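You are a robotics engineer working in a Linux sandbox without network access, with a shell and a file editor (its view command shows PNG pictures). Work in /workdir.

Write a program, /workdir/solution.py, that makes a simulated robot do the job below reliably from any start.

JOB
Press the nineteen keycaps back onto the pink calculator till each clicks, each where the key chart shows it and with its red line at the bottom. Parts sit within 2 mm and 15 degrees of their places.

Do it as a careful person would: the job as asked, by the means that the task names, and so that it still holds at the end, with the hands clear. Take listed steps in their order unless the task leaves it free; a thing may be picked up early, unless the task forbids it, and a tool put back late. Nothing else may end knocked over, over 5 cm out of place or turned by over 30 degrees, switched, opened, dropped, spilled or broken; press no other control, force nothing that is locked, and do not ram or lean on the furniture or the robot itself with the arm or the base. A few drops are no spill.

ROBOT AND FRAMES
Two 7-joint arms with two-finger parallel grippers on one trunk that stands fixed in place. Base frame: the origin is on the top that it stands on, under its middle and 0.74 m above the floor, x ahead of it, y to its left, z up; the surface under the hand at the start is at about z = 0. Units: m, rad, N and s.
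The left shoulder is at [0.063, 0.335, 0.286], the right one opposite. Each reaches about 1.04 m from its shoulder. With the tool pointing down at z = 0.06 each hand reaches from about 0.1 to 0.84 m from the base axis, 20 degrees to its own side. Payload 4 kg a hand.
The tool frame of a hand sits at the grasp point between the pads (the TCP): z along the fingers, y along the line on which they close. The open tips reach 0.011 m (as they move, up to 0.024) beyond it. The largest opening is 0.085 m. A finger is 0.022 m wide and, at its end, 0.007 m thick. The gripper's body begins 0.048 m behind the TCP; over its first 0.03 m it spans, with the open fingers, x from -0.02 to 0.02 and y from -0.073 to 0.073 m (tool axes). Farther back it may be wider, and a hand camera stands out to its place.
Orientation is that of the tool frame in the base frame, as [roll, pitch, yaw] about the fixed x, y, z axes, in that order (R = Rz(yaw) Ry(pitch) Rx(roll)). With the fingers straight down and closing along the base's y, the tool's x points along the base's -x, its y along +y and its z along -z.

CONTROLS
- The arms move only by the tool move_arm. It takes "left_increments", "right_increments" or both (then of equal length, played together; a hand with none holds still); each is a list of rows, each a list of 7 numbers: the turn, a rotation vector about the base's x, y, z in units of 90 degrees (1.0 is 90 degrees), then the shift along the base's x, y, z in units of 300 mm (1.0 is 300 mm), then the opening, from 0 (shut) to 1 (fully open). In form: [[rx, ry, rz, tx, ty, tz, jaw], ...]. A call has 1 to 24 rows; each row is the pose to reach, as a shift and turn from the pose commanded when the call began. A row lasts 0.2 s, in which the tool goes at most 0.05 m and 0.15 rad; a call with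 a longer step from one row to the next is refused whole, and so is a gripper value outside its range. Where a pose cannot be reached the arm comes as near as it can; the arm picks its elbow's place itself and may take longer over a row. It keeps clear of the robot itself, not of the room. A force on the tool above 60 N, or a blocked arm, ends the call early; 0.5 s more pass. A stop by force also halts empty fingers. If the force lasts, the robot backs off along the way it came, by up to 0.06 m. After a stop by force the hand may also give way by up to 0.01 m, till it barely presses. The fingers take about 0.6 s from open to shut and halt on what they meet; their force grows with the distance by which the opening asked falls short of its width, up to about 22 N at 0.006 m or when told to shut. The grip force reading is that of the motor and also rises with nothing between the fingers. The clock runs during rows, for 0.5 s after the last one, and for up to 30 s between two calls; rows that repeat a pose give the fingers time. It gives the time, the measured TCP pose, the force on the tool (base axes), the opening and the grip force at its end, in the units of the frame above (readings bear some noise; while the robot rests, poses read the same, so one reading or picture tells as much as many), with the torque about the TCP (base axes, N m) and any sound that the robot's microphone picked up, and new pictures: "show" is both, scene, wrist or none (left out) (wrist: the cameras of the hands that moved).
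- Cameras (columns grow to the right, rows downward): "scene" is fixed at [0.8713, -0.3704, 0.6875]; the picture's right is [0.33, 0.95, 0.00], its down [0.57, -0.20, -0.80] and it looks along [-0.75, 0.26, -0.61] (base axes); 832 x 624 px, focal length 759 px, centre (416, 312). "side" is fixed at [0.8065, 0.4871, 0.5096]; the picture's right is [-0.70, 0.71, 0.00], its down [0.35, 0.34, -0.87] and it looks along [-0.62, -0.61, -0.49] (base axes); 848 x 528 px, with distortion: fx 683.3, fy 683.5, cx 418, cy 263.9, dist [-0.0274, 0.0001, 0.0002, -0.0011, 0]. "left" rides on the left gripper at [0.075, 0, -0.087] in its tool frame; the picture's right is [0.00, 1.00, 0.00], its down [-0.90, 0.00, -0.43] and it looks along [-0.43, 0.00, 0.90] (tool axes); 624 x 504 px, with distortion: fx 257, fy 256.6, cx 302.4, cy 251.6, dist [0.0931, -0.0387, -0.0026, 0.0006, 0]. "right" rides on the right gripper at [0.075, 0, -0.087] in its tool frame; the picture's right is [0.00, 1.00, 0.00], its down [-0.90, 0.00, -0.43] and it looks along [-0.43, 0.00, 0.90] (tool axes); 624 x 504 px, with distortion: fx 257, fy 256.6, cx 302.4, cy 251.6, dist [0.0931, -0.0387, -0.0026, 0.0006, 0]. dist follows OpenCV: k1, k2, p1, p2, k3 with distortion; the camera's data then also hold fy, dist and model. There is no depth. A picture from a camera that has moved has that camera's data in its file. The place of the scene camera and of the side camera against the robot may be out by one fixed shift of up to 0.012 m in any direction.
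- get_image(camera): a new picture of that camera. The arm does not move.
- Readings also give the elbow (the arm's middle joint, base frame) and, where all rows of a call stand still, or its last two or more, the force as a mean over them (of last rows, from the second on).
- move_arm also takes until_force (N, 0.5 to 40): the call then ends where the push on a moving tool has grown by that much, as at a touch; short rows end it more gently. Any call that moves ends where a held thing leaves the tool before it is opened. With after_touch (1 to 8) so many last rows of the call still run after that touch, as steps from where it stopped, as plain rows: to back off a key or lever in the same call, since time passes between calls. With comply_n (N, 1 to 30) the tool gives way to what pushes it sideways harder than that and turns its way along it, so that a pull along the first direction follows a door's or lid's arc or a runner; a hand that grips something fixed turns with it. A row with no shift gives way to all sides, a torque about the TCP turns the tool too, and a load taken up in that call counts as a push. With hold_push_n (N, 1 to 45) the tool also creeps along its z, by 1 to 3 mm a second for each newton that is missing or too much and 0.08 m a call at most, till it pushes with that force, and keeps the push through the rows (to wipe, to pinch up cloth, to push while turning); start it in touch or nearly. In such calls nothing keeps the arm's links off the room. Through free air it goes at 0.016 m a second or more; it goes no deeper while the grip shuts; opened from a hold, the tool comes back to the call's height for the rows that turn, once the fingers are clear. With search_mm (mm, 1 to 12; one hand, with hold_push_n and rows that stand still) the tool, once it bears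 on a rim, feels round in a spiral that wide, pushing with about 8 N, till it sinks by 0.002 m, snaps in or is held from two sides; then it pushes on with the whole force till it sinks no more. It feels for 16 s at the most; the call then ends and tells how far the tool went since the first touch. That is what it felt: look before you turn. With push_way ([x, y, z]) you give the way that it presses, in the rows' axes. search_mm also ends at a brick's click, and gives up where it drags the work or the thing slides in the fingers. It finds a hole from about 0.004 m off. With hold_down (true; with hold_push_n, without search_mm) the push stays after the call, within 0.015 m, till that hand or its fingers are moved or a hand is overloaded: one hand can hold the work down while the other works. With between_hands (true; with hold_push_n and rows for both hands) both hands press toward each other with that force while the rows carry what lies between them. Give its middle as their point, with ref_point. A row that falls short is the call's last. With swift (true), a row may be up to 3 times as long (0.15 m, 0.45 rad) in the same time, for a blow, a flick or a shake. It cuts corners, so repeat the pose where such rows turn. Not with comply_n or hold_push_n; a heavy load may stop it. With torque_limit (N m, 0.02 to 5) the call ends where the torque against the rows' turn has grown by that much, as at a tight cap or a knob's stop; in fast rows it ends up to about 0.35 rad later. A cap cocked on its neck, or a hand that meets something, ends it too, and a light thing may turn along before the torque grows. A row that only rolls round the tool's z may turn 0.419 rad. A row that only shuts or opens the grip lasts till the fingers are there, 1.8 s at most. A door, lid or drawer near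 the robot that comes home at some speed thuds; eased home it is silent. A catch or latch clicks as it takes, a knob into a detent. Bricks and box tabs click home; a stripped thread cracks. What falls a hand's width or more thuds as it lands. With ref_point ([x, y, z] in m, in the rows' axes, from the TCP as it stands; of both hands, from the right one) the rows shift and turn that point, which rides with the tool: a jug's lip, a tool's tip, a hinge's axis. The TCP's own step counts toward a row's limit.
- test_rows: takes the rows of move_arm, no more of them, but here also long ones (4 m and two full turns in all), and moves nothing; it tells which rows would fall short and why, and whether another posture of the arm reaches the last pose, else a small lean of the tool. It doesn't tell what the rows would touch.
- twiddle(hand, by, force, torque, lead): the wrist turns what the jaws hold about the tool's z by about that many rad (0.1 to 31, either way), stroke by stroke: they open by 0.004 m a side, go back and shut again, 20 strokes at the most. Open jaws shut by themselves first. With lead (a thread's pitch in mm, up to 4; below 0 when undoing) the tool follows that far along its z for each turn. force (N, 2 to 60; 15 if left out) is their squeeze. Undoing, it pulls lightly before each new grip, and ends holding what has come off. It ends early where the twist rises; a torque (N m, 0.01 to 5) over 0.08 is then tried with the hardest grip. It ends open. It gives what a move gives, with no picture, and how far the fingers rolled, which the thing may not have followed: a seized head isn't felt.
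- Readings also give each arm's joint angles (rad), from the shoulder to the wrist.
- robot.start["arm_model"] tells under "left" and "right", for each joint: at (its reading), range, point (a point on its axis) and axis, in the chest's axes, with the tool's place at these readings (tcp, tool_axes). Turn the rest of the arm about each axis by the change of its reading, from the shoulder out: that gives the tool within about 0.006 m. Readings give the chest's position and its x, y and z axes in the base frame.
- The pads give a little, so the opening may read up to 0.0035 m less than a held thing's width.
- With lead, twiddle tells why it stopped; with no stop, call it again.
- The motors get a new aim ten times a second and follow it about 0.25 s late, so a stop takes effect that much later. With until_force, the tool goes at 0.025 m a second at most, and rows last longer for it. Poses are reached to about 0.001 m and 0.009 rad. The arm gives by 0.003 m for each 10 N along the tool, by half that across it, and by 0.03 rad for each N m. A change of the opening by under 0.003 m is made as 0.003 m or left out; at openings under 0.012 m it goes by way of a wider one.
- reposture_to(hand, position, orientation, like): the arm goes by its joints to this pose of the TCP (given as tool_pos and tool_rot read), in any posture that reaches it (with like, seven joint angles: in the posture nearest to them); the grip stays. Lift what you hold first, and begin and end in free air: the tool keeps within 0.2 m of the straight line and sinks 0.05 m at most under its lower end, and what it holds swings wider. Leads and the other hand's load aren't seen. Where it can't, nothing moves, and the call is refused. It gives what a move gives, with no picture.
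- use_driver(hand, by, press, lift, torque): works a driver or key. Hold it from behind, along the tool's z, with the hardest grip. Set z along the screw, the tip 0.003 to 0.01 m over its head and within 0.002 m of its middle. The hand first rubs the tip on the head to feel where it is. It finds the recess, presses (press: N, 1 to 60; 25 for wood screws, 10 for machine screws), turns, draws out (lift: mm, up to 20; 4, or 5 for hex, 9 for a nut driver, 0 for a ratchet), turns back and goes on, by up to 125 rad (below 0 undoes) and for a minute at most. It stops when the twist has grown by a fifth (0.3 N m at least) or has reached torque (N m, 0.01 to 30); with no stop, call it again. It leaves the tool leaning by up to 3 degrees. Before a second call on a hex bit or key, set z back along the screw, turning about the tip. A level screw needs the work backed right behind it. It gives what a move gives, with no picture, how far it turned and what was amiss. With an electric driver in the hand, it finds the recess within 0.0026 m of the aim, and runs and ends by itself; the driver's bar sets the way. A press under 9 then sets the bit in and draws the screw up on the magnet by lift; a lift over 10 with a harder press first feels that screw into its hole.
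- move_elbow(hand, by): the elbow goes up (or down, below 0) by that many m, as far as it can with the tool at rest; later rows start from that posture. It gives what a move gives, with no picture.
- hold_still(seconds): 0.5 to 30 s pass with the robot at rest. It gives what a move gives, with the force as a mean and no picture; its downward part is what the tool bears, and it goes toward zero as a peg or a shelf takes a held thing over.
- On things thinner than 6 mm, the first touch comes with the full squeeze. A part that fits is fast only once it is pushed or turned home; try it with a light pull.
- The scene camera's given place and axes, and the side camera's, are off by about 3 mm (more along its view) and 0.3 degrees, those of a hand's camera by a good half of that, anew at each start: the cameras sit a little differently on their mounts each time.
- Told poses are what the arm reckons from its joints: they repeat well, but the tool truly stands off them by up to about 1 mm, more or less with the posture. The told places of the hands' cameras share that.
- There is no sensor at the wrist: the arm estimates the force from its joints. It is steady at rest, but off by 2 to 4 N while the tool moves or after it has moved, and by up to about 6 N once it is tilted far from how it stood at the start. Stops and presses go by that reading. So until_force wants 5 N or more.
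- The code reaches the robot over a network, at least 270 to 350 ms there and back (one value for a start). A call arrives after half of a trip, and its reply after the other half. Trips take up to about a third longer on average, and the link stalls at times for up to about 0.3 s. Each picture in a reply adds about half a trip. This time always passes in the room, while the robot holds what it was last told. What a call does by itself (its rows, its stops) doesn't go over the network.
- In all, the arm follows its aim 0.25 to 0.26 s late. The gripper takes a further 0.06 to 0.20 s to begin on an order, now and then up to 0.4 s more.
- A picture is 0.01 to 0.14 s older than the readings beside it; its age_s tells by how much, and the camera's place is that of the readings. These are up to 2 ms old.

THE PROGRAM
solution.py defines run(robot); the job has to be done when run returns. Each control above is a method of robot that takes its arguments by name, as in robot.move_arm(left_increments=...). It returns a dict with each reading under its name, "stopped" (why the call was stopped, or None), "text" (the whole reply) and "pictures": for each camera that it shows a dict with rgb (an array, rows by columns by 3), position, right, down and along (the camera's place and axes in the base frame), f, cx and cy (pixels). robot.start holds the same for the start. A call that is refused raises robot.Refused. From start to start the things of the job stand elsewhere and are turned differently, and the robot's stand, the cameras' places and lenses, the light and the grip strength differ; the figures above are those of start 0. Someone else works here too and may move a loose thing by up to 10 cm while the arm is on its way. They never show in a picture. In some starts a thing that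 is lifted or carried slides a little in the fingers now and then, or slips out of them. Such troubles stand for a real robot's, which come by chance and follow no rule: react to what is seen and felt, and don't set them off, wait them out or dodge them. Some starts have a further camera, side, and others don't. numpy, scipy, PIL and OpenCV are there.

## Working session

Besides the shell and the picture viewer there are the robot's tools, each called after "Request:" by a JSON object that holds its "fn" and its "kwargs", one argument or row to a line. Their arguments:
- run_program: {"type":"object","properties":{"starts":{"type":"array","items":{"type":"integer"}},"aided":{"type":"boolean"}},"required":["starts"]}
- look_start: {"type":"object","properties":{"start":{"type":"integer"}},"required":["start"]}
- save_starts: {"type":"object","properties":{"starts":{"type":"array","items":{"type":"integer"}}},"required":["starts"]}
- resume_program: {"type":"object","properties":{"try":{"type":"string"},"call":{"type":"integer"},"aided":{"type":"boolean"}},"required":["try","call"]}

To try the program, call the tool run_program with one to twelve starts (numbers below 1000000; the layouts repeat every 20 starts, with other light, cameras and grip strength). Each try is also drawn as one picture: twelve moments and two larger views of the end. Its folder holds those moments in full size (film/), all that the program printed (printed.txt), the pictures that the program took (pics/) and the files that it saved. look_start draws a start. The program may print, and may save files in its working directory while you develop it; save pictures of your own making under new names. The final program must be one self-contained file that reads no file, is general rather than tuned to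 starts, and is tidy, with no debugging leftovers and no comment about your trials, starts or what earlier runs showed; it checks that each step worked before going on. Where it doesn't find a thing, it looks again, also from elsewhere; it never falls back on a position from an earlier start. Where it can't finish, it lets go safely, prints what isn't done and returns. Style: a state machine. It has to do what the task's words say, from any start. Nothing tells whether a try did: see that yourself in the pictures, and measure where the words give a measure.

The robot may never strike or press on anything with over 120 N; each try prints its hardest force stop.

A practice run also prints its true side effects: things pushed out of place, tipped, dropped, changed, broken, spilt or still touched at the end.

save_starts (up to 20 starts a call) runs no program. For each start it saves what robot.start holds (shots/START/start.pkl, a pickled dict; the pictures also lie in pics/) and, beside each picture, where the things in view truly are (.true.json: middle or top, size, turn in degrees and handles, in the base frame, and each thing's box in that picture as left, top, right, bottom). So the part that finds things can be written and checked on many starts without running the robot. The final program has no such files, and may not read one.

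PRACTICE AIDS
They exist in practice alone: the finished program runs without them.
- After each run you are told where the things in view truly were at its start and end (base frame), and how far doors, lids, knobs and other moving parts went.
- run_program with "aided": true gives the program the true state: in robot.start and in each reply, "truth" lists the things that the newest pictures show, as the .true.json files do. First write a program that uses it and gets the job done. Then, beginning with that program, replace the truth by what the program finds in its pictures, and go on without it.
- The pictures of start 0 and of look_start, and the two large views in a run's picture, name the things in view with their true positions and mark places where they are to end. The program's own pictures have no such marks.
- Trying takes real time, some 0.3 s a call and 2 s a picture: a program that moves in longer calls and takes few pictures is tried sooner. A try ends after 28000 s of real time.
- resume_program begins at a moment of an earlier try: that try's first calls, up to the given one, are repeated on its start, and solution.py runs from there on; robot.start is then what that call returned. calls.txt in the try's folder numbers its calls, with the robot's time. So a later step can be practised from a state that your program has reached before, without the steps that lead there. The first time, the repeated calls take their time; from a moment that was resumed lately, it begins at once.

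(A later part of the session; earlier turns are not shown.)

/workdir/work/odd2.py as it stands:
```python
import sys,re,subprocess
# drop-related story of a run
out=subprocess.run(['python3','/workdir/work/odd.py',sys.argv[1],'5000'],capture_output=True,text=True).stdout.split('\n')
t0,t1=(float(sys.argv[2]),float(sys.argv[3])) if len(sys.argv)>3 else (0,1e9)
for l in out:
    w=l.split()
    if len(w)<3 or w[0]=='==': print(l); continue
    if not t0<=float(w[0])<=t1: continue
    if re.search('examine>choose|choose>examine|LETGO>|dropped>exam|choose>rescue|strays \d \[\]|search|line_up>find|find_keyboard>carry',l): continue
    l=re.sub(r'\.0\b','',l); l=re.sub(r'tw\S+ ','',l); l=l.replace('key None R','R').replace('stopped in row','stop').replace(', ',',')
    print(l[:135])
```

Request:
{"fn": "run_program", "kwargs": {
  "starts": [6,11,7,8]
}}

```text
start 6: the program ran to its end; ended at 1226 s after 710 calls; force stops 0; side effects: none; picture: runs/015_start6/film.png
truly, at the start (base frame, m): desk calculator middle [0.28, -0.02, 0.018], turned -90.0 degrees; keycap middle [0.226, -0.151, 0.006], turned -87.0 degrees; keycap middle [0.295, 0.088, 0.006], turned 137.0 degrees; keycap middle [0.239, 0.142, 0.006], turned -91.0 degrees; keycap middle [0.331, -0.145, 0.006], turned 91.0 degrees; keycap middle [0.212, 0.215, 0.006], turned 151.0 degrees; keycap middle [0.208, 0.094, 0.006], turned -109.0 degrees; keycap middle [0.29, 0.305, 0.006], turned -92.0 degrees; keycap middle [0.224, -0.194, 0.006], turned -70.0 degrees; keycap middle [0.368, 0.125, 0.006], turned -83.0 degrees; keycap middle [0.349, 0.197, 0.006], turned -126.0 degrees; keycap middle [0.278, 0.133, 0.006], turned -106.0 degrees; keycap middle [0.212, -0.263, 0.006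], turned 36.0 degrees; keycap middle [0.296, 0.236, 0.006], turned -77.0 degrees; keycap middle [0.379, -0.243, 0.006], turned 165.0 degrees; keycap middle [0.289, -0.139, 0.006], turned -114.0 degrees
truly, at the end (base frame, m): desk calculator middle [0.279, -0.026, 0.018], turned -90.0 degrees; keycap middle [0.298, 0.001, 0.026], turned -89.0 degrees; keycap middle [0.298, -0.026, 0.026], turned -93.0 degrees; keycap middle [0.298, -0.053, 0.026], turned -90.0 degrees; keycap middle [0.298, -0.08, 0.026], turned -89.0 degrees; keycap middle [0.27, 0.028, 0.026], turned -92.0 degrees; keycap middle [0.271, 0.001, 0.026], turned -87.0 degrees; keycap middle [0.271, -0.026, 0.026], turned -89.0 degrees; keycap middle [0.271, -0.053, 0.026], turned -91.0 degrees; keycap middle [0.271, -0.08, 0.026], turned -90.0 degrees; keycap middle [0.243, 0.027, 0.026], turned -87.0 degrees; keycap middle [0.244, 0.0, 0.026], turned -93.0 degrees; keycap middle [0.244, -0.027, 0.026], turned -91.0 degrees; keycap middle [0.244, -0.054, 0.026], turned -90.0 degrees; keycap middle [0.244, -0.081, 0.026], turned -91.0 degrees; keycap middle [0.216, 0.027, 0.026], turned -90.0 degrees
All caps have clicked home and match the chart.

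start 11: the program ran to its end; ended at 1517 s after 828 calls; force stops 0; side effects: none; picture: runs/015_start11/film.png
truly, at the start (base frame, m): desk calculator middle [0.23, 0.03, 0.018], turned -90.0 degrees; keycap middle [0.167, -0.089, 0.006], turned -94.0 degrees; keycap middle [0.237, 0.142, 0.006], turned -28.0 degrees; keycap middle [0.18, 0.202, 0.006], turned -93.0 degrees; keycap middle [0.289, -0.083, 0.006], turned 165.0 degrees; keycap middle [0.167, 0.275, 0.006], turned -124.0 degrees; keycap middle [0.161, 0.149, 0.006], turned -95.0 degrees; keycap middle [0.224, 0.367, 0.006], turned 153.0 degrees; keycap middle [0.158, -0.169, 0.006], turned -67.0 degrees; keycap middle [0.296, 0.134, 0.006], turned 161.0 degrees; keycap middle [0.32, 0.219, 0.006], turned -106.0 degrees; keycap middle [0.247, 0.2, 0.006], turned -71.0 degrees; keycap middle [0.191, -0.221, 0.006], turned 179.0 degrees; keycap middle [0.241, 0.274, 0.006], turned -100.0 degrees; keycap middle [0.298, -0.187, 0.006], turned 134.0 degrees; keycap middle [0.206, -0.082, 0.006], turned -84.0 degrees
truly, at the end (base frame, m): desk calculator middle [0.23, 0.027, 0.018], turned -90.0 degrees; keycap middle [0.249, 0.054, 0.026], turned -90.0 degrees; keycap middle [0.249, 0.027, 0.026], turned -89.0 degrees; keycap middle [0.249, 0.0, 0.026], turned -90.0 degrees; keycap middle [0.045, -0.036, 0.01], turned 143.0 degrees; keycap middle [0.222, 0.081, 0.026], turned -90.0 degrees; keycap middle [0.222, 0.054, 0.026], turned -90.0 degrees; keycap middle [0.222, 0.027, 0.026], turned -92.0 degrees; keycap middle [0.222, 0.0, 0.026], turned -90.0 degrees; keycap middle [0.222, -0.027, 0.026], turned -90.0 degrees; keycap middle [0.195, 0.081, 0.026], turned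 -88.0 degrees; keycap middle [0.195, 0.054, 0.026], turned -89.0 degrees; keycap middle [0.195, 0.027, 0.026], turned -89.0 degrees; keycap middle [0.195, 0.0, 0.026], turned -91.0 degrees; keycap middle [0.195, -0.027, 0.026], turned -90.0 degrees; keycap middle [0.168, 0.081, 0.026], turned -88.0 degrees
Not done: row 1, key 5.

start 7: the program ran to its end; ended at 481 s after 456 calls; force stops 0; side effects: none; picture: runs/015_start7/film.png
truly, at the start (base frame, m): desk calculator middle [0.211, 0.017, 0.018], turned -90.0 degrees; keycap middle [0.188, -0.099, 0.006], turned -83.0 degrees; keycap middle [0.235, 0.135, 0.006], turned -134.0 degrees; keycap middle [0.269, 0.258, 0.006], turned -54.0 degrees; keycap middle [0.301, -0.108, 0.006], turned -107.0 degrees; keycap middle [0.165, 0.221, 0.006], turned -36.0 degrees; keycap middle [0.158, 0.134, 0.006], turned -113.0 degrees; keycap middle [0.258, 0.356, 0.006], turned 127.0 degrees; keycap middle [0.186, -0.176, 0.006], turned -56.0 degrees; keycap middle [0.286, 0.143, 0.006], turned -3.0 degrees; keycap middle [0.29, 0.188, 0.006], turned 102.0 degrees; keycap middle [0.251, 0.214, 0.006], turned -91.0 degrees; keycap middle [0.168, -0.219, 0.006], turned -150.0 degrees; keycap middle [0.194, 0.262, 0.006], turned -96.0 degrees; keycap middle [0.319, -0.218, 0.006], turned -94.0 degrees; keycap middle [0.239, -0.102, 0.006], turned -105.0 degrees
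truly, at the end (base frame, m): desk calculator middle [0.211, 0.017, 0.018], turned -90.0 degrees; keycap middle [0.23, 0.044, 0.026], turned -90.0 degrees; keycap middle [0.219, 0.159, 0.006], turned -141.0 degrees; keycap middle [0.269, 0.258, 0.006], turned -54.0 degrees; keycap middle [0.229, -0.037, 0.026], turned -92.0 degrees; keycap middle [0.165, 0.221, 0.006], turned -36.0 degrees; keycap middle [0.158, 0.134, 0.006], turned -113.0 degrees; keycap middle [0.258, 0.356, 0.006], turned 127.0 degrees; keycap middle [0.186, -0.176, 0.006], turned -56.0 degrees; keycap middle [0.202, -0.037, 0.026], turned -92.0 degrees; keycap middle [0.176, 0.072, 0.026], turned -91.0 degrees; keycap middle [0.251, 0.214, 0.006], turned -91.0 degrees; keycap middle [0.062, -0.031, 0.01], turned -61.0 degrees; keycap middle [0.194, 0.262, 0.006], turned -96.0 degrees; keycap middle [0.319, -0.218, 0.006], turned -94.0 degrees; keycap middle [0.149, 0.072, 0.026], turned -90.0 degrees
The calculator was not found.
Not done: row 1, key 3.
Not done: row 1, key 4.
Not done: row 2, key 1.
Not done: row 2, key 2.
Not done: row 2, key 3.
Not done: row 2, key 4.
Not done: row 3, key 2.
Not done: row 3, key 3.
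Not done: row 3, key 4.
Not done: row 3, key 5.
Not done: row 4, key 2.
Not done: row 4, key 4.
Not done: row 4, key 5.

start 8: the program ran to its end; ended at 1510 s after 878 calls; force stops 0; side effects: none; picture: runs/015_start8/film.png
truly, at the start (base frame, m): desk calculator middle [0.231, -0.02, 0.018], turned -91.0 degrees; keycap middle [0.173, -0.151, 0.006], turned -74.0 degrees; keycap middle [0.222, 0.092, 0.006], turned -117.0 degrees; keycap middle [0.155, 0.143, 0.006], turned -97.0 degrees; keycap middle [0.275, -0.168, 0.006], turned 168.0 degrees; keycap middle [0.207, 0.196, 0.006], turned -101.0 degrees; keycap middle [0.159, 0.091, 0.006], turned 160.0 degrees; keycap middle [0.179, 0.287, 0.006], turned -6.0 degrees; keycap middle [0.182, -0.196, 0.006], turned -55.0 degrees; keycap middle [0.262, 0.094, 0.006], turned 100.0 degrees; keycap middle [0.274, 0.155, 0.006], turned -83.0 degrees; keycap middle [0.214, 0.146, 0.006], turned -72.0 degrees; keycap middle [0.173, -0.281, 0.006], turned -104.0 degrees; keycap middle [0.238, 0.29, 0.006], turned 177.0 degrees; keycap middle [0.272, -0.241, 0.006], turned -123.0 degrees; keycap middle [0.222, -0.131, 0.006], turned -160.0 degrees
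truly, at the end (base frame, m): desk calculator middle [0.157, -0.058, 0.018], turned -92.0 degrees; keycap middle [0.177, -0.032, 0.026], turned -93.0 degrees; keycap middle [0.176, -0.059, 0.026], turned -93.0 degrees; keycap middle [0.175, -0.086, 0.026], turned -93.0 degrees; keycap middle [0.174, -0.113, 0.026], turned -91.0 degrees; keycap middle [0.151, -0.004, 0.026], turned -92.0 degrees; keycap middle [0.15, -0.031, 0.026], turned -94.0 degrees; keycap middle [0.149, -0.058, 0.026], turned -92.0 degrees; keycap middle [0.148, -0.085, 0.026], turned -93.0 degrees; keycap middle [0.147, -0.112, 0.026], turned -94.0 degrees; keycap middle [0.124, -0.003, 0.026], turned -92.0 degrees; keycap middle [0.123, -0.03, 0.026], turned -92.0 degrees; keycap middle [0.122, -0.057, 0.026], turned -92.0 degrees; keycap middle [0.121, -0.084, 0.026], turned -92.0 degrees; keycap middle [0.12, -0.111, 0.026], turned -92.0 degrees; keycap middle [0.097, -0.003, 0.026], turned -91.0 degrees
Not done: row 4, key 4.
```

```bash
cd /workdir && sed -i "s/re.search('exam/re.search(r'exam/" work/odd2.py && python3 work/odd2.py 015_start7 | cut -c1-140; python3 work/odd2.py 015_start6 | cut -c1-140
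```

```text
== 015_start7 284
 0 - test row 6: joint 6,7 at its end (1 is at the shoulder); short by 0.029 m and 0.017 rad; another posture of the ar |
 0 - test row 4: joint 6,7 at its end (1 is at the shoulder); short by 0.02 m and 0.017 rad; another posture of the arm |
 0 - test row 4: joint 6,7 at its end (1 is at the shoulder); short by 0.017 m and 0.052 rad; another posture of the ar |
 0 - test row 6: joint 6,7 at its end (1 is at the shoulder); short by 0.029 m and 0.017 rad; another posture of the ar |
 0 - test row 4: joint 6,7 at its end (1 is at the shoulder); short by 0.02 m and 0.017 rad; another posture of the arm |
 0 - test row 4: joint 6,7 at its end (1 is at the shoulder); short by 0.017 m and 0.052 rad; another posture of the ar |
 0 - test row 6: joint 6,7 at its end (1 is at the shoulder); short by 0.029 m and 0.017 rad; another posture of the ar |
 0 - test row 4: joint 6,7 at its end (1 is at the shoulder); short by 0.02 m and 0.017 rad; another posture of the arm |
 0 - test row 4: joint 6,7 at its end (1 is at the shoulder); short by 0.017 m and 0.052 rad; another posture of the ar |
 0 - test row 6: joint 6,7 at its end (1 is at the shoulder); short by 0.029 m and 0.017 rad; another posture of the ar |
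 0 - test row 4: joint 6,7 at its end (1 is at the shoulder); short by 0.02 m and 0.017 rad; another posture of the arm |
 0 - test row 4: joint 6,7 at its end (1 is at the shoulder); short by 0.017 m and 0.052 rad; another posture of the ar |
 0 - test row 6: joint 6,7 at its end (1 is at the shoulder); short by 0.029 m and 0.017 rad; another posture of the ar |
 0 - test row 4: joint 6,7 at its end (1 is at the shoulder); short by 0.02 m and 0.017 rad; another posture of the arm |
 0 - test row 4: joint 6,7 at its end (1 is at the shoulder); short by 0.017 m and 0.052 rad; another posture of the ar |
 0 - test row 6: joint 6,7 at its end (1 is at the shoulder); short by 0.029 m and 0.017 rad; another posture of the ar |
 0 - test row 4: joint 6,7 at its end (1 is at the shoulder); short by 0.02 m and 0.017 rad; another posture of the arm |
 0 - test row 4: joint 6,7 at its end (1 is at the shoulder); short by 0.017 m and 0.052 rad; another posture of the ar |
 0 - test row 6: joint 6,7 at its end (1 is at the shoulder); short by 0.029 m and 0.017 rad; another posture of the ar |
 0 - test row 4: joint 6,7 at its end (1 is at the shoulder); short by 0.02 m and 0.017 rad; another posture of the arm |
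 0 - test row 4: joint 6,7 at its end (1 is at the shoulder); short by 0.017 m and 0.052 rad; another posture of the ar |
 0 - test row 6: joint 6,7 at its end (1 is at the shoulder); short by 0.029 m and 0.017 rad; another posture of the ar |
 0 - test row 4: joint 6,7 at its end (1 is at the shoulder); short by 0.02 m and 0.017 rad; another posture of the arm |
 0 - test row 3: the arm would meet the other arm; short by 0.006 m and 0.017 rad; another posture of the arm reaches th |
 0 - test row 6: joint 6,7 at its end (1 is at the shoulder); short by 0.029 m and 0.017 rad; another posture of the ar |
 0 - test row 4: joint 6,7 at its end (1 is at the shoulder); short by 0.02 m and 0.017 rad; another posture of the arm |
 0 - test row 4: joint 6,7 at its end (1 is at the shoulder); short by 0.017 m and 0.052 rad; another posture of the ar |
 0 - test row 6: joint 6,7 at its end (1 is at the shoulder); short by 0.029 m and 0.017 rad; another posture of the ar |
 0 - test row 4: joint 6,7 at its end (1 is at the shoulder); short by 0.02 m and 0.017 rad; another posture of the arm |
 0 - test row 4: joint 6,7 at its end (1 is at the shoulder); short by 0.017 m and 0.052 rad; another posture of the ar |
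 0 - test row 6: joint 6,7 at its end (1 is at the shoulder); short by 0.029 m and 0.017 rad; another posture of the ar |
 0 - test row 4: joint 6,7 at its end (1 is at the shoulder); short by 0.02 m and 0.017 rad; another posture of the arm |
 0 - test row 4: joint 6,7 at its end (1 is at the shoulder); short by 0.017 m and 0.052 rad; another posture of the ar |
 0 - test row 6: joint 6,7 at its end (1 is at the shoulder); short by 0.029 m and 0.017 rad; another posture of the ar |
 0 - test row 4: joint 6,7 at its end (1 is at the shoulder); short by 0.02 m and 0.017 rad; another posture of the arm |
 0 - test row 4: joint 6,7 at its end (1 is at the shoulder); short by 0.017 m and 0.052 rad; another posture of the ar |
 0 - test row 6: joint 6,7 at its end (1 is at the shoulder); short by 0.029 m and 0.017 rad; another posture of the ar |
 0 - test row 4: joint 6,7 at its end (1 is at the shoulder); short by 0.02 m and 0.017 rad; another posture of the arm |
 0 - test row 4: joint 6,7 at its end (1 is at the shoulder); short by 0.017 m and 0.052 rad; another posture of the ar |
 0 - test row 6: joint 6,7 at its end (1 is at the shoulder); short by 0.029 m and 0.017 rad; another posture of the ar |
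 0 - test row 4: joint 6,7 at its end (1 is at the shoulder); short by 0.02 m and 0.017 rad; another posture of the arm |
 0 - test row 4: joint 6,7 at its end (1 is at the shoulder); short by 0.017 m and 0.052 rad; another posture of the ar |
 0 - test row 6: joint 6,7 at its end (1 is at the shoulder); short by 0.029 m and 0.017 rad; another posture of the ar |
 0 - test row 4: joint 6,7 at its end (1 is at the shoulder); short by 0.02 m and 0.017 rad; another posture of the arm |
 0 - test row 4: joint 6,7 at its end (1 is at the shoulder); short by 0.017 m and 0.052 rad; another posture of the ar |
 105.6 l carry>LETGO | #20 [263.8 95.8 47.8] ln-0.20 op30.4 key 9 D 17 2
 0 - test row 6: joint 6,7 at its end (1 is at the shoulder); short by 0.029 m and 0.017 rad; another posture of the ar |
 0 - test row 4: joint 6,7 at its end (1 is at the shoulder); short by 0.02 m and 0.017 rad; another posture of the arm |
 0 - test row 4: joint 6,7 at its end (1 is at the shoulder); short by 0.017 m and 0.052 rad; another posture of the ar |
 0 - test row 6: joint 6,7 at its end (1 is at the shoulder); short by 0.029 m and 0.017 rad; another posture of the ar |
 0 - test row 4: joint 6,7 at its end (1 is at the shoulder); short by 0.02 m and 0.017 rad; another posture of the arm |
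 0 - test row 4: joint 6,7 at its end (1 is at the shoulder); short by 0.017 m and 0.052 rad; another posture of the ar |
 0 - test row 6: joint 6,7 at its end (1 is at the shoulder); short by 0.029 m and 0.017 rad; another posture of the ar |
 0 - test row 4: joint 6,7 at its end (1 is at the shoulder); short by 0.02 m and 0.017 rad; another posture of the arm |
 0 - test row 4: joint 6,7 at its end (1 is at the shoulder); short by 0.017 m and 0.052 rad; another posture of the ar |
 120.8 l strays 3 [([195,-92,9],[-0.18,-0.23,0.96],0.84)] | #23 [263.9 121. 74.9] op30.4 key 9 D 18 2
 0 - test row 6: joint 6,7 at its end (1 is at the shoulder); short by 0.029 m and 0.017 rad; another posture of the ar |
 0 - test row 4: joint 6,7 at its end (1 is at the shoulder); short by 0.02 m and 0.017 rad; another posture of the arm |
 0 - test row 4: joint 6,7 at its end (1 is at the shoulder); short by 0.017 m and 0.052 rad; another posture of the ar |
 0 - test row 6: joint 6,7 at its end (1 is at the shoulder); short by 0.029 m and 0.017 rad; another posture of the ar |
 0 - test row 4: joint 6,7 at its end (1 is at the shoulder); short by 0.02 m and 0.017 rad; another posture of the arm |
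 0 - test row 4: joint 6,7 at its end (1 is at the shoulder); short by 0.017 m and 0.052 rad; another posture of the ar |
 0 - test row 6: joint 6,7 at its end (1 is at the shoulder); short by 0.029 m and 0.017 rad; another posture of the ar |
 0 - test row 4: joint 6,7 at its end (1 is at the shoulder); short by 0.02 m and 0.017 rad; another posture of the arm |
 0 - test row 4: joint 6,7 at its end (1 is at the shoulder); short by 0.017 m and 0.052 rad; another posture of the ar |
 0 - test row 6: joint 6,7 at its end (1 is at the shoulder); short by 0.029 m and 0.017 rad; another posture of the ar |
 0 - test row 4: joint 6,7 at its end (1 is at the shoulder); short by 0.02 m and 0.017 rad; another posture of the arm |
 0 - test row 4: joint 6,7 at its end (1 is at the shoulder); short by 0.017 m and 0.052 rad; another posture of the ar |
 0 - test row 6: joint 6,7 at its end (1 is at the shoulder); short by 0.029 m and 0.017 rad; another posture of the ar |
 0 - test row 4: joint 6,7 at its end (1 is at the shoulder); short by 0.02 m and 0.017 rad; another posture of the arm |
 0 - test row 4: joint 6,7 at its end (1 is at the shoulder); short by 0.017 m and 0.052 rad; another posture of the ar |
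 0 - test row 6: joint 6,7 at its end (1 is at the shoulder); short by 0.029 m and 0.017 rad; another posture of the ar |
 0 - test row 4: joint 6,7 at its end (1 is at the shoulder); short by 0.02 m and 0.017 rad; another posture of the arm |
 0 - test row 4: joint 6,7 at its end (1 is at the shoulder); short by 0.017 m and 0.052 rad; another posture of the ar |
 0 - test row 6: joint 6,7 at its end (1 is at the shoulder); short by 0.029 m and 0.017 rad; another posture of the ar |
 0 - test row 4: joint 6,7 at its end (1 is at the shoulder); short by 0.02 m and 0.017 rad; another posture of the arm |
 0 - test row 4: joint 6,7 at its end (1 is at the shoulder); short by 0.017 m and 0.052 rad; another posture of the ar |
 0 - test row 6: joint 6,7 at its end (1 is at the shoulder); short by 0.029 m and 0.017 rad; another posture of the ar |
 0 - test row 4: joint 6,7 at its end (1 is at the shoulder); short by 0.02 m and 0.017 rad; another posture of the arm |
 0 - test row 4: joint 6,7 at its end (1 is at the shoulder); short by 0.017 m and 0.052 rad; another posture of the ar |
 0 - test row 6: joint 6,7 at its end (1 is at the shoulder); short by 0.029 m and 0.017 rad; another posture of the ar |
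 0 - test row 4: joint 6,7 at its end (1 is at the shoulder); short by 0.02 m and 0.017 rad; another posture of the arm |
 0 - test row 4: joint 6,7 at its end (1 is at the shoulder); short by 0.017 m and 0.052 rad; another posture of the ar |
 0 - test row 6: joint 6,7 at its end (1 is at the shoulder); short by 0.029 m and 0.017 rad; another posture of the ar |
 0 - test row 4: joint 6,7 at its end (1 is at the shoulder); short by 0.02 m and 0.017 rad; another posture of the arm |
 0 - test row 4: joint 6,7 at its end (1 is at the shoulder); short by 0.017 m and 0.052 rad; another posture of the ar |
 0 - test row 6: joint 6,7 at its end (1 is at the shoulder); short by 0.029 m and 0.017 rad; another posture of the ar |
 0 - test row 4: joint 6,7 at its end (1 is at the shoulder); short by 0.02 m and 0.017 rad; another posture of the arm |
 0 - test row 4: joint 6,7 at its end (1 is at the shoulder); short by 0.017 m and 0.052 rad; another posture of the ar |
 0 - test row 6: joint 6,7 at its end (1 is at the shoulder); short by 0.029 m and 0.017 rad; another posture of the ar |
 0 - test row 4: joint 6,7 at its end (1 is at the shoulder); short by 0.02 m and 0.017 rad; another posture of the arm |
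 0 - test row 4: joint 6,7 at its end (1 is at the shoulder); short by 0.017 m and 0.052 rad; another posture of the ar |
 0 - test row 6: joint 6,7 at its end (1 is at the shoulder); short by 0.029 m and 0.017 rad; another posture of the ar |
 0 - test row 4: joint 6,7 at its end (1 is at the shoulder); short by 0.02 m and 0.017 rad; another posture of the arm |
 0 - test row 4: joint 6,7 at its end (1 is at the shoulder); short by 0.017 m and 0.052 rad; another posture of the ar |
 0 - test row 6: joint 6,7 at its end (1 is at the shoulder); short by 0.029 m and 0.017 rad; another posture of the ar |
 0 - test row 4: joint 6,7 at its end (1 is at the shoulder); short by 0.02 m and 0.017 rad; another posture of the arm |
 0 - test row 4: joint 6,7 at its end (1 is at the shoulder); short by 0.017 m and 0.052 rad; another posture of the ar |
 256.5 l carry>LETGO | #43 [171. -13.6 47.8] op30.4 key 12 D 14 5
 0 - test row 6: joint 6,7 at its end (1 is at the shoulder); short by 0.029 m and 0.017 rad; another posture of the ar |
 0 - test row 4: joint 6,7 at its end (1 is at the shoulder); short by 0.02 m and 0.017 rad; another posture of the arm |
 0 - test row 4: joint 6,7 at its end (1 is at the shoulder); short by 0.017 m and 0.052 rad; another posture of the ar |
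 0 - test row 6: joint 6,7 at its end (1 is at the shoulder); short by 0.029 m and 0.017 rad; another posture of the ar |
 0 - test row 4: joint 6,7 at its end (1 is at the shoulder); short by 0.02 m and 0.017 rad; another posture of the arm |
 0 - test row 4: joint 6,7 at its end (1 is at the shoulder); short by 0.017 m and 0.052 rad; another posture of the ar |
 0 - test row 6: joint 6,7 at its end (1 is at the shoulder); short by 0.029 m and 0.017 rad; another posture of the ar |
 0 - test row 4: joint 6,7 at its end (1 is at the shoulder); short by 0.02 m and 0.017 rad; another posture of the arm |
 0 - test row 4: joint 6,7 at its end (1 is at the shoulder); short by 0.017 m and 0.052 rad; another posture of the ar |
 273.8 l strays 3 [([301,-148,11],[0.32,-0.51,0.8],0.46)] | #46 [192.4 -1. 74.8] op30.4 key 12 D 14 5
 0 - test row 6: joint 6,7 at its end (1 is at the shoulder); short by 0.029 m and 0.017 rad; another posture of the ar |
 0 - test row 4: joint 6,7 at its end (1 is at the shoulder); short by 0.02 m and 0.017 rad; another posture of the arm |
 0 - test row 4: joint 6,7 at its end (1 is at the shoulder); short by 0.017 m and 0.052 rad; another posture of the ar |
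 0 - test row 6: joint 6,7 at its end (1 is at the shoulder); short by 0.029 m and 0.017 rad; another posture of the ar |
 0 - test row 4: joint 6,7 at its end (1 is at the shoulder); short by 0.02 m and 0.017 rad; another posture of the arm |
 0 - test row 4: joint 6,7 at its end (1 is at the shoulder); short by 0.017 m and 0.052 rad; another posture of the ar |
 0 - test row 6: joint 6,7 at its end (1 is at the shoulder); short by 0.029 m and 0.017 rad; another posture of the ar |
 0 - test row 4: joint 6,7 at its end (1 is at the shoulder); short by 0.02 m and 0.017 rad; another posture of the arm |
 0 - test row 4: joint 6,7 at its end (1 is at the shoulder); short by 0.017 m and 0.052 rad; another posture of the ar |
 0 - test row 6: joint 6,7 at its end (1 is at the shoulder); short by 0.029 m and 0.017 rad; another posture of the ar |
 0 - test row 4: joint 6,7 at its end (1 is at the shoulder); short by 0.02 m and 0.017 rad; another posture of the arm |
 0 - test row 4: joint 6,7 at its end (1 is at the shoulder); short by 0.017 m and 0.052 rad; another posture of the ar |
 0 - test row 6: joint 6,7 at its end (1 is at the shoulder); short by 0.029 m and 0.017 rad; another posture of the ar |
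 0 - test row 4: joint 6,7 at its end (1 is at the shoulder); short by 0.02 m and 0.017 rad; another posture of the arm |
 0 - test row 4: joint 6,7 at its end (1 is at the shoulder); short by 0.017 m and 0.052 rad; another posture of the ar |
< truncated lines 127-239 >
...f the arm |
 0 - test row 5: joint 6,7 at its end (1 is at the shoulder); short by 0.021 m and 0.017 rad; another posture of the ar |
 0 - test row 5: joint 6,7 at its end (1 is at the shoulder); short by 0.021 m and 0.052 rad; another posture of the ar |
 0 - test row 6: joint 6,7 at its end (1 is at the shoulder); short by 0.022 m and 0.035 rad; another posture of the ar |
 0 - test row 8: joint 6,7 at its end (1 is at the shoulder); short by 0.029 m and 0.07 rad; another posture of the arm |
 0 - test row 10: joint 6,7 at its end (1 is at the shoulder); short by 0.039 m and 0.105 rad; another posture of the a |
 0 - test row 6: joint 6,7 at its end (1 is at the shoulder); short by 0.022 m and 0.035 rad; another posture of the ar |
 0 - test row 8: joint 6,7 at its end (1 is at the shoulder); short by 0.029 m and 0.07 rad; another posture of the arm |
 0 - test row 10: joint 6,7 at its end (1 is at the shoulder); short by 0.039 m and 0.105 rad; another posture of the a |
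 0 - test row 6: joint 6,7 at its end (1 is at the shoulder); short by 0.022 m and 0.035 rad; another posture of the ar |
 0 - test row 8: joint 6,7 at its end (1 is at the shoulder); short by 0.029 m and 0.07 rad; another posture of the arm |
 0 - test row 10: joint 6,7 at its end (1 is at the shoulder); short by 0.039 m and 0.105 rad; another posture of the a |
 0 - test row 6: joint 6,7 at its end (1 is at the shoulder); short by 0.022 m and 0.035 rad; another posture of the ar |
 0 - test row 8: joint 6,7 at its end (1 is at the shoulder); short by 0.029 m and 0.07 rad; another posture of the arm |
 0 - test row 10: joint 6,7 at its end (1 is at the shoulder); short by 0.039 m and 0.105 rad; another posture of the a |
 0 - test row 6: joint 6,7 at its end (1 is at the shoulder); short by 0.022 m and 0.035 rad; another posture of the ar |
 0 - test row 8: joint 6,7 at its end (1 is at the shoulder); short by 0.029 m and 0.07 rad; another posture of the arm |
 0 - test row 10: joint 6,7 at its end (1 is at the shoulder); short by 0.039 m and 0.105 rad; another posture of the a |
 0 - test row 6: joint 6,7 at its end (1 is at the shoulder); short by 0.022 m and 0.035 rad; another posture of the ar |
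 0 - test row 8: joint 6,7 at its end (1 is at the shoulder); short by 0.029 m and 0.07 rad; another posture of the arm |
 0 - test row 10: joint 6,7 at its end (1 is at the shoulder); short by 0.039 m and 0.105 rad; another posture of the a |
 0 - test row 6: joint 6,7 at its end (1 is at the shoulder); short by 0.022 m and 0.035 rad; another posture of the ar |
 0 - test row 8: joint 6,7 at its end (1 is at the shoulder); short by 0.029 m and 0.07 rad; another posture of the arm |
 0 - test row 10: joint 6,7 at its end (1 is at the shoulder); short by 0.039 m and 0.105 rad; another posture of the a |
 0 - test row 6: joint 6,7 at its end (1 is at the shoulder); short by 0.022 m and 0.035 rad; another posture of the ar |
 0 - test row 8: joint 6,7 at its end (1 is at the shoulder); short by 0.029 m and 0.07 rad; another posture of the arm |
 0 - test row 10: joint 6,7 at its end (1 is at the shoulder); short by 0.039 m and 0.105 rad; another posture of the a |
 0 - test row 6: joint 6,7 at its end (1 is at the shoulder); short by 0.022 m and 0.035 rad; another posture of the ar |
 0 - test row 8: joint 6,7 at its end (1 is at the shoulder); short by 0.029 m and 0.07 rad; another posture of the arm |
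 0 - test row 10: joint 6,7 at its end (1 is at the shoulder); short by 0.039 m and 0.105 rad; another posture of the a |
 0 - test row 5: joint 6,7 at its end (1 is at the shoulder); short by 0.023 m and 0.035 rad; another posture of the ar |
 0 - test row 4: joint 6,7 at its end (1 is at the shoulder); short by 0.042 m and 0.017 rad; another posture of the ar |
 0 - test row 3: joint 6,7 at its end (1 is at the shoulder); short by 0.038 m and 0.07 rad; another posture of the arm |

== 015_start6 164
 102.7 r carry>LETGO | #20 [245. -18. 47.8] op29.5 key 15 D 17 2
 114.4 r strays 3 [([257,-20,26],[-0.36,-0.17,-0.92],0.91)] | #23 [220.5 -18. 74.6] op29.5 key 15 D 17 2
 131.2 r rescue>set_down | #24 [251.8 -23.1 66.6] ln-0.25 op20 R 17 2
 156.2 r strays 3 [([295,-136,10],[-0.82,0.58,-0.03],0.5)] | #29 [ 269.8 -125.8 74.7] op30.1 R 17 2
 173.1 r rescue>set_down | #30 [ 294.8 -136.3 65.9] op19.6 R 17 2
 274.6 r carry>LETGO | #46 [316.4 -6.6 47.4] op29.5 key 9 D 14 5
 289.1 r strays 3 [([311,-9,25],[0.15,-0.01,-0.99],0.81)] | #49 [329. -28.5 74.8] op29.5 key 9 D 14 5
 302.1 r strays 3 [([311,-9,25],[0.24,-0.01,-0.97],0.97)] | #52 [244. 0. 74.6] op29.5 key 9 D 14 5
 314.9 r rescue>set_down | #53 [317.2 -8.5 66.2] ln-0.25 op20 R 14 5
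 342.5 r strays 3 [([369,124,10],[1,0.01,0.01],0.82)] | #58 [368.6 99.1 74.8] op30.1 R 14 5
 356.4 r rescue>set_down | #59 [382.9 123.2 66.3] ln-0.25 op19.6 R 14 5
 458.9 r carry>LETGO | #75 [251.4 -33.9 47.6] op29.5 key 13 D 11 8
 470.7 r strays 3 [([254,-56,26],[0.51,-0.11,0.85],1.29)] | #78 [227.2 -27.7 74.7] op29.5 key 13 D 11 8
 481.8 r rescue>set_down | #79 [249.7 -55.8 65.6] op20 R 11 8
 0 - test row 7: the arm would meet the robot's body; short by 0.01 m and 0.087 rad; another posture of the arm reaches |
 505.5 r barred right [ 0.242 -0.05 0.048] 1.62 0.0030000038047993784 | #82 [240. 141. 47.6] op19.6 key 13 D 11 8
 505.5 r carry>set_down | #82 [240. 141. 47.6] op19.6 key 13 D 11 8
 0 - test row 4: the arm would meet the robot's body; short by 0.008 m and 0.07 rad; another posture of the arm reaches |
 541.6 r barred right [0.296 0.088 0.048] 1.03 0 | #88 [244. -53.6 47.4] op0 key 2 D 11 9
 541.6 r approach>choose | #88 [244. -53.6 47.4] op0 key 2 D 11 9
 0 - test row 4: the arm would meet the robot's body; short by 0.007 m and 0.035 rad; another posture of the arm reaches |
 541.6 r barred right [0.296 0.088 0.048] 1.82 0 | #88 [244. -53.6 47.4] op0 key 2 D 11 9
 541.6 r approach>choose | #88 [244. -53.6 47.4] op0 key 2 D 11 9
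 0 - test row 9: joint 7 at its end (1 is at the shoulder); short by 0.017 m and 0.017 rad; another posture of the arm r |
 541.6 r barred right [0.29 0.305 0.048] 2.7 0 | #88 [244. -53.6 47.4] op0 key 7 D 11 9
 541.6 r approach>choose | #88 [244. -53.6 47.4] op0 key 7 D 11 9
 574.8 r down [ 0.3 -1.3 -0.9] | #93 [295.5 87.3 6.6] op30.1 key 2 S 10 10
 585.8 r miss 1.2 | #95 [298.9 -26.4 30.8] op19.6 key 2 S 9 10
 588.9 r miss 1.3 | #96 [298.7 -26.8 30.9] op19.6 key 2 S 9 10
 592 r miss 1.2 | #97 [298.5 -26.5 30.6] op19.6 key 2 S 9 10
 613.4 r carry>LETGO | #100 [289.8 93.4 47.2] op30.4 key 10 S 8 11
 0 - test row 9: the arm would meet the robot's body; short by 0.004 m and 0.157 rad; another posture of the arm reaches |
 620.7 r barred right [0.266 0.1 0.075] 1.75 0 | #102 [283.3 68.1 74.7] op30.4 key 10 S 8 11
 0 - test row 9: the arm would meet the robot's body; short by 0.003 m and 0.157 rad; another posture of the arm reaches |
 620.7 r barred right [0.272 0.111 0.075] 1.23 0 | #102 [283.3 68.1 74.7] op30.4 key 10 S 8 11
 0 - test row 9: the arm would meet the robot's body; short by 0.002 m and 0.105 rad; another posture of the arm reaches |
 620.7 r barred right [0.283 0.117 0.075] 0.72 0 | #102 [283.3 68.1 74.7] op30.4 key 10 S 8 11
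 0 - test row 9: the arm would meet the robot's body; short by 0.004 m and 0.122 rad; another posture of the arm reaches |
 620.7 r barred right [0.248 0.032 0.075] 1.78 0 | #102 [283.3 68.1 74.7] op30.4 key 10 S 8 11
 0 - test row 9: joint 7 at its end (1 is at the shoulder); short by 0.01 m and 0.157 rad; another posture of the arm re |
 620.7 r barred right [0.284 0.167 0.075] 1.73 0 | #102 [283.3 68.1 74.7] op30.4 key 10 S 8 11
 0 - test row 8: the arm would meet the robot's body; short by 0.004 m and 0.14 rad; another posture of the arm reaches |
 620.7 r barred right [0.223 0.062 0.075] 1.17 0 | #102 [283.3 68.1 74.7] op30.4 key 10 S 8 11
 0 - test row 9: joint 7 at its end (1 is at the shoulder); short by 0.006 m and 0.122 rad; another posture of the arm r |
 620.7 r barred right [0.322 0.161 0.075] 1.27 0 | #102 [283.3 68.1 74.7] op30.4 key 10 S 8 11
 0 - test row 8: the arm would meet the robot's body; short by 0.004 m and 0.14 rad; another posture of the arm reaches |
 620.7 r barred right [0.216 0.099 0.075] 0.61 0 | #102 [283.3 68.1 74.7] op30.4 key 10 S 8 11
 620.7 r strays 2 [([291,103,10],[-0.1,-0.99,0.03],0.5)] | #102 [283.3 68.1 74.7] op30.4 key 10 S 8 11
 635 r shut 21.2 | #103 [291.3 103.8 6.9] ln0.50 op21.2 R 8 11
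 637 r rescue>set_down | #103 [291.1 72.9 65.4] ln0.50 op21.2 R 8 11
 727 l approach>choose | #117 [ 226.5 -149.5 47.8] op30.1 7 13
 0 - test row 7: the arm would meet the other arm; short by 0.043 m and 0 rad; no clear posture reaches the last pose |
 752.1 l barred left [ 0.213 -0.264 0.048] 3.16 0 | #121 [296.5 1.1 47.6] op0 key 12 S 6 14
 752.1 l approach>choose | #121 [296.5 1.1 47.6] op0 key 12 S 6 14
 0 - test row 7: the arm would meet the other arm; short by 0.043 m and 0.07 rad; no clear posture reaches the last pose |
 752.1 l barred left [ 0.213 -0.264 0.048] 3.68 0 | #121 [296.5 1.1 47.6] op0 key 12 S 6 14
 752.1 l approach>choose | #121 [296.5 1.1 47.6] op0 key 12 S 6 14
 0 - test row 9: the arm would meet the other arm; short by 0.014 m and 0.105 rad; no clear posture reaches the last pos |
 752.1 l barred left [ 0.213 -0.264 0.048] 1.07 0 | #121 [296.5 1.1 47.6] op0 key 12 S 6 14
 752.1 l approach>choose | #121 [296.5 1.1 47.6] op0 key 12 S 6 14
 0 - test row 7: the arm would meet the other arm; short by 0.02 m and 0.07 rad; no clear posture reaches the last pose |
 752.1 l barred left [ 0.213 -0.264 0.048] 4.21 0 | #121 [296.5 1.1 47.6] op0 key 12 S 6 14
 752.1 l approach>choose | #121 [296.5 1.1 47.6] op0 key 12 S 6 14
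 0 - test row 11: the arm would meet the other arm; short by 0.017 m and 0.087 rad; no clear posture reaches the last po |
 752.1 l barred left [ 0.213 -0.264 0.048] 4.73 0 | #121 [296.5 1.1 47.6] op0 key 12 S 6 14
 752.1 l approach>choose | #121 [296.5 1.1 47.6] op0 key 12 S 6 14
 0 - test row 10: the arm would meet the other arm; short by 0.031 m and 0.262 rad; no clear posture reaches the last po |
 752.1 l barred left [ 0.213 -0.264 0.048] 0.54 0 | #121 [296.5 1.1 47.6] op0 key 12 S 6 14
 752.1 l approach>choose | #121 [296.5 1.1 47.6] op0 key 12 S 6 14
 0 - test row 8: the arm would meet the other arm; short by 0.049 m and 0.279 rad; no clear posture reaches the last pos |
 752.1 l barred left [ 0.213 -0.264 0.048] 1.59 0 | #121 [296.5 1.1 47.6] op0 key 12 S 6 14
 752.1 l approach>choose | #121 [296.5 1.1 47.6] op0 key 12 S 6 14
 0 - test row 14: the arm would meet the other arm; short by 0.02 m and 0.14 rad; no clear posture reaches the last pose |
 752.1 l barred left [ 0.213 -0.264 0.048] 5.25 0 | #121 [296.5 1.1 47.6] op0 key 12 S 6 14
 752.1 l approach>choose | #121 [296.5 1.1 47.6] op0 key 12 S 6 14
 0 - test row 10: the arm would meet the other arm; short by 0.024 m and 0.209 rad; no clear posture reaches the last po |
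 752.1 l barred left [ 0.213 -0.264 0.048] 5.78 0 | #121 [296.5 1.1 47.6] op0 key 12 S 6 14
 752.1 l approach>choose | #121 [296.5 1.1 47.6] op0 key 12 S 6 14
 769 l pick>set_down | #122 [ 211.8 -252.5 48.2] ln0.25 op19.6 key 12 R 5 14
 791 l carry>LETGO | #126 [247.3 -73.1 47.5] ln-0.20 op30.4 key 12 S 5 14
 806.5 l strays 3 [([257,-68,26],[0.73,-0.68,-0.07],0.86)] | #129 [223.6 -79.4 75.3] op30.4 key 12 S 5 14
 817.5 l shut 11.2 | #130 [257.4 -68.6 31.7] op11.2 R 5 14
 818.6 l rescue>set_down | #130 [257.9 -68.6 66.5] op11.2 R 5 14
 839.7 l strays 3 [([219,16,35],[0.05,0.04,1],1.01),([296,20,37],[-0.09,-0.3,0.95],0.84),([229,-148,10],[0.87,-0.5,0.04],0.43)] | 
 854.5 l rescue>set_down | #136 [ 230. -147.9 65.8] op19.6 R 5 14
 0 - test row 7: the arm would meet the other arm; short by 0.004 m and 0.105 rad; another posture of the arm reaches th |
 866.9 l barred left [ 0.213 -0.259 0.048] 2.63 0 | #138 [ 213.5 -244.9 47.4] ln0.90 op24.8 key 12 S 6 14
 866.9 l approach>choose | #138 [ 213.5 -244.9 47.4] ln0.90 op24.8 key 12 S 6 14
 0 - test row 6: the arm would meet the other arm; short by 0.009 m and 0.297 rad; another posture of the arm reaches th |
 866.9 l barred left [ 0.213 -0.259 0.048] 2.11 0 | #138 [ 213.5 -244.9 47.4] ln0.90 op24.8 key 12 S 6 14
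 866.9 l approach>choose | #138 [ 213.5 -244.9 47.4] ln0.90 op24.8 key 12 S 6 14
 881.8 l pick>set_down | #139 [ 215.5 -247. 47.7] ln0.25 op19.6 key 12 R 5 14
 935.5 l pick>set_down | #146 [ 378.4 -223.3 48. ] ln-0.50 op19.6 key 14 R 4 15
 0 - test row 7: joint 6 at its end (1 is at the shoulder); short by 0.003 m and 0.209 rad; another posture of the arm r |
 935.5 l barred left [ 0.314 -0.144 0.048] 1.09 -0.4970005315424149 | #146 [ 378.4 -223.3 48. ] ln-0.50 op19.6 key 14 R 4 15
1016.8 l carry>LETGO | #158 [260.4 26.7 47.5] ln-0.20 op30.4 key 6 S 2 17
1046.7 l strays 3 [([256,29,37],[0.11,-0.19,0.98],1.25)] | #164 [264.2 -2.4 75. ] op30.4 key 6 S 2 17
 0 - test row 2: the arm would meet the other arm; short by 0.007 m and 0.017 rad; no clear posture reaches the last pos |
1106.8 l barred left [ 0.267 -0.317 0.12 ] 2.32 0 | #174 [ 314.3 -147.5 119.8] op30.1 0 19
 0 - test row 2: the arm would meet the other arm; short by 0.018 m and 0.052 rad; no clear posture reaches the last pos |
1106.8 l barred left [ 0.289 -0.312 0.12 ] 2.02 0 | #174 [ 314.3 -147.5 119.8] op30.1 0 19
 0 - test row 2: the arm would meet the other arm; short by 0.014 m and 0 rad; no clear posture reaches the last pose |
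1106.8 l barred left [ 0.247 -0.329 0.12 ] 2.61 0 | #174 [ 314.3 -147.5 119.8] op30.1 0 19
 0 - test row 3: the arm would meet the other arm; short by 0.014 m and 0.07 rad; no clear posture reaches the last pose |
1106.8 l barred left [ 0.313 -0.312 0.12 ] 1.73 0 | #174 [ 314.3 -147.5 119.8] op30.1 0 19
 0 - test row 4: the arm would meet the other arm; short by 0.017 m and 0.105 rad; no clear posture reaches the last pos |
1106.8 l barred left [ 0.311 -0.312 0.12 ] 3.56 0 | #174 [ 314.3 -147.5 119.8] op30.1 0 19
 0 - test row 5: the arm would meet the other arm; short by 0.008 m and 0.07 rad; no clear posture reaches the last pose |
1106.8 l barred left [ 0.287 -0.312 0.12 ] 3.86 0 | #174 [ 314.3 -147.5 119.8] op30.1 0 19
 0 - test row 6: the arm would meet the other arm; short by 0.015 m and 0.14 rad; no clear posture reaches the last pose |
1106.8 l barred left [ 0.265 -0.318 0.12 ] 4.15 0 | #174 [ 314.3 -147.5 119.8] op30.1 0 19
 0 - test row 6: the arm would meet the other arm; short by 0.014 m and 0.14 rad; no clear posture reaches the last pose |
1106.8 l barred left [ 0.245 -0.33 0.12 ] 4.45 0 | #174 [ 314.3 -147.5 119.8] op30.1 0 19
1130.6 l strays 3 [([256,28,36],[0.02,-0.05,1],0.71)] | #178 [198.4 -72.8 74.5] op30.1 0 19
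1148.2 l strays 3 [([256,28,35],[0.14,-0.07,0.99],0.42)] | #181 [247.8 50.5 74.2] op30.1 0 19
1160.8 l rescue>set_down | #182 [256.1 27.5 65.9] op19.6 R 0 19
1184 l carry>LETGO | #186 [230.2 51.8 47.6] ln-0.20 op30.4 key 6 S 0 19
1220 final n=20 wrong=[] maxoff=0.2 maxturn=3
```

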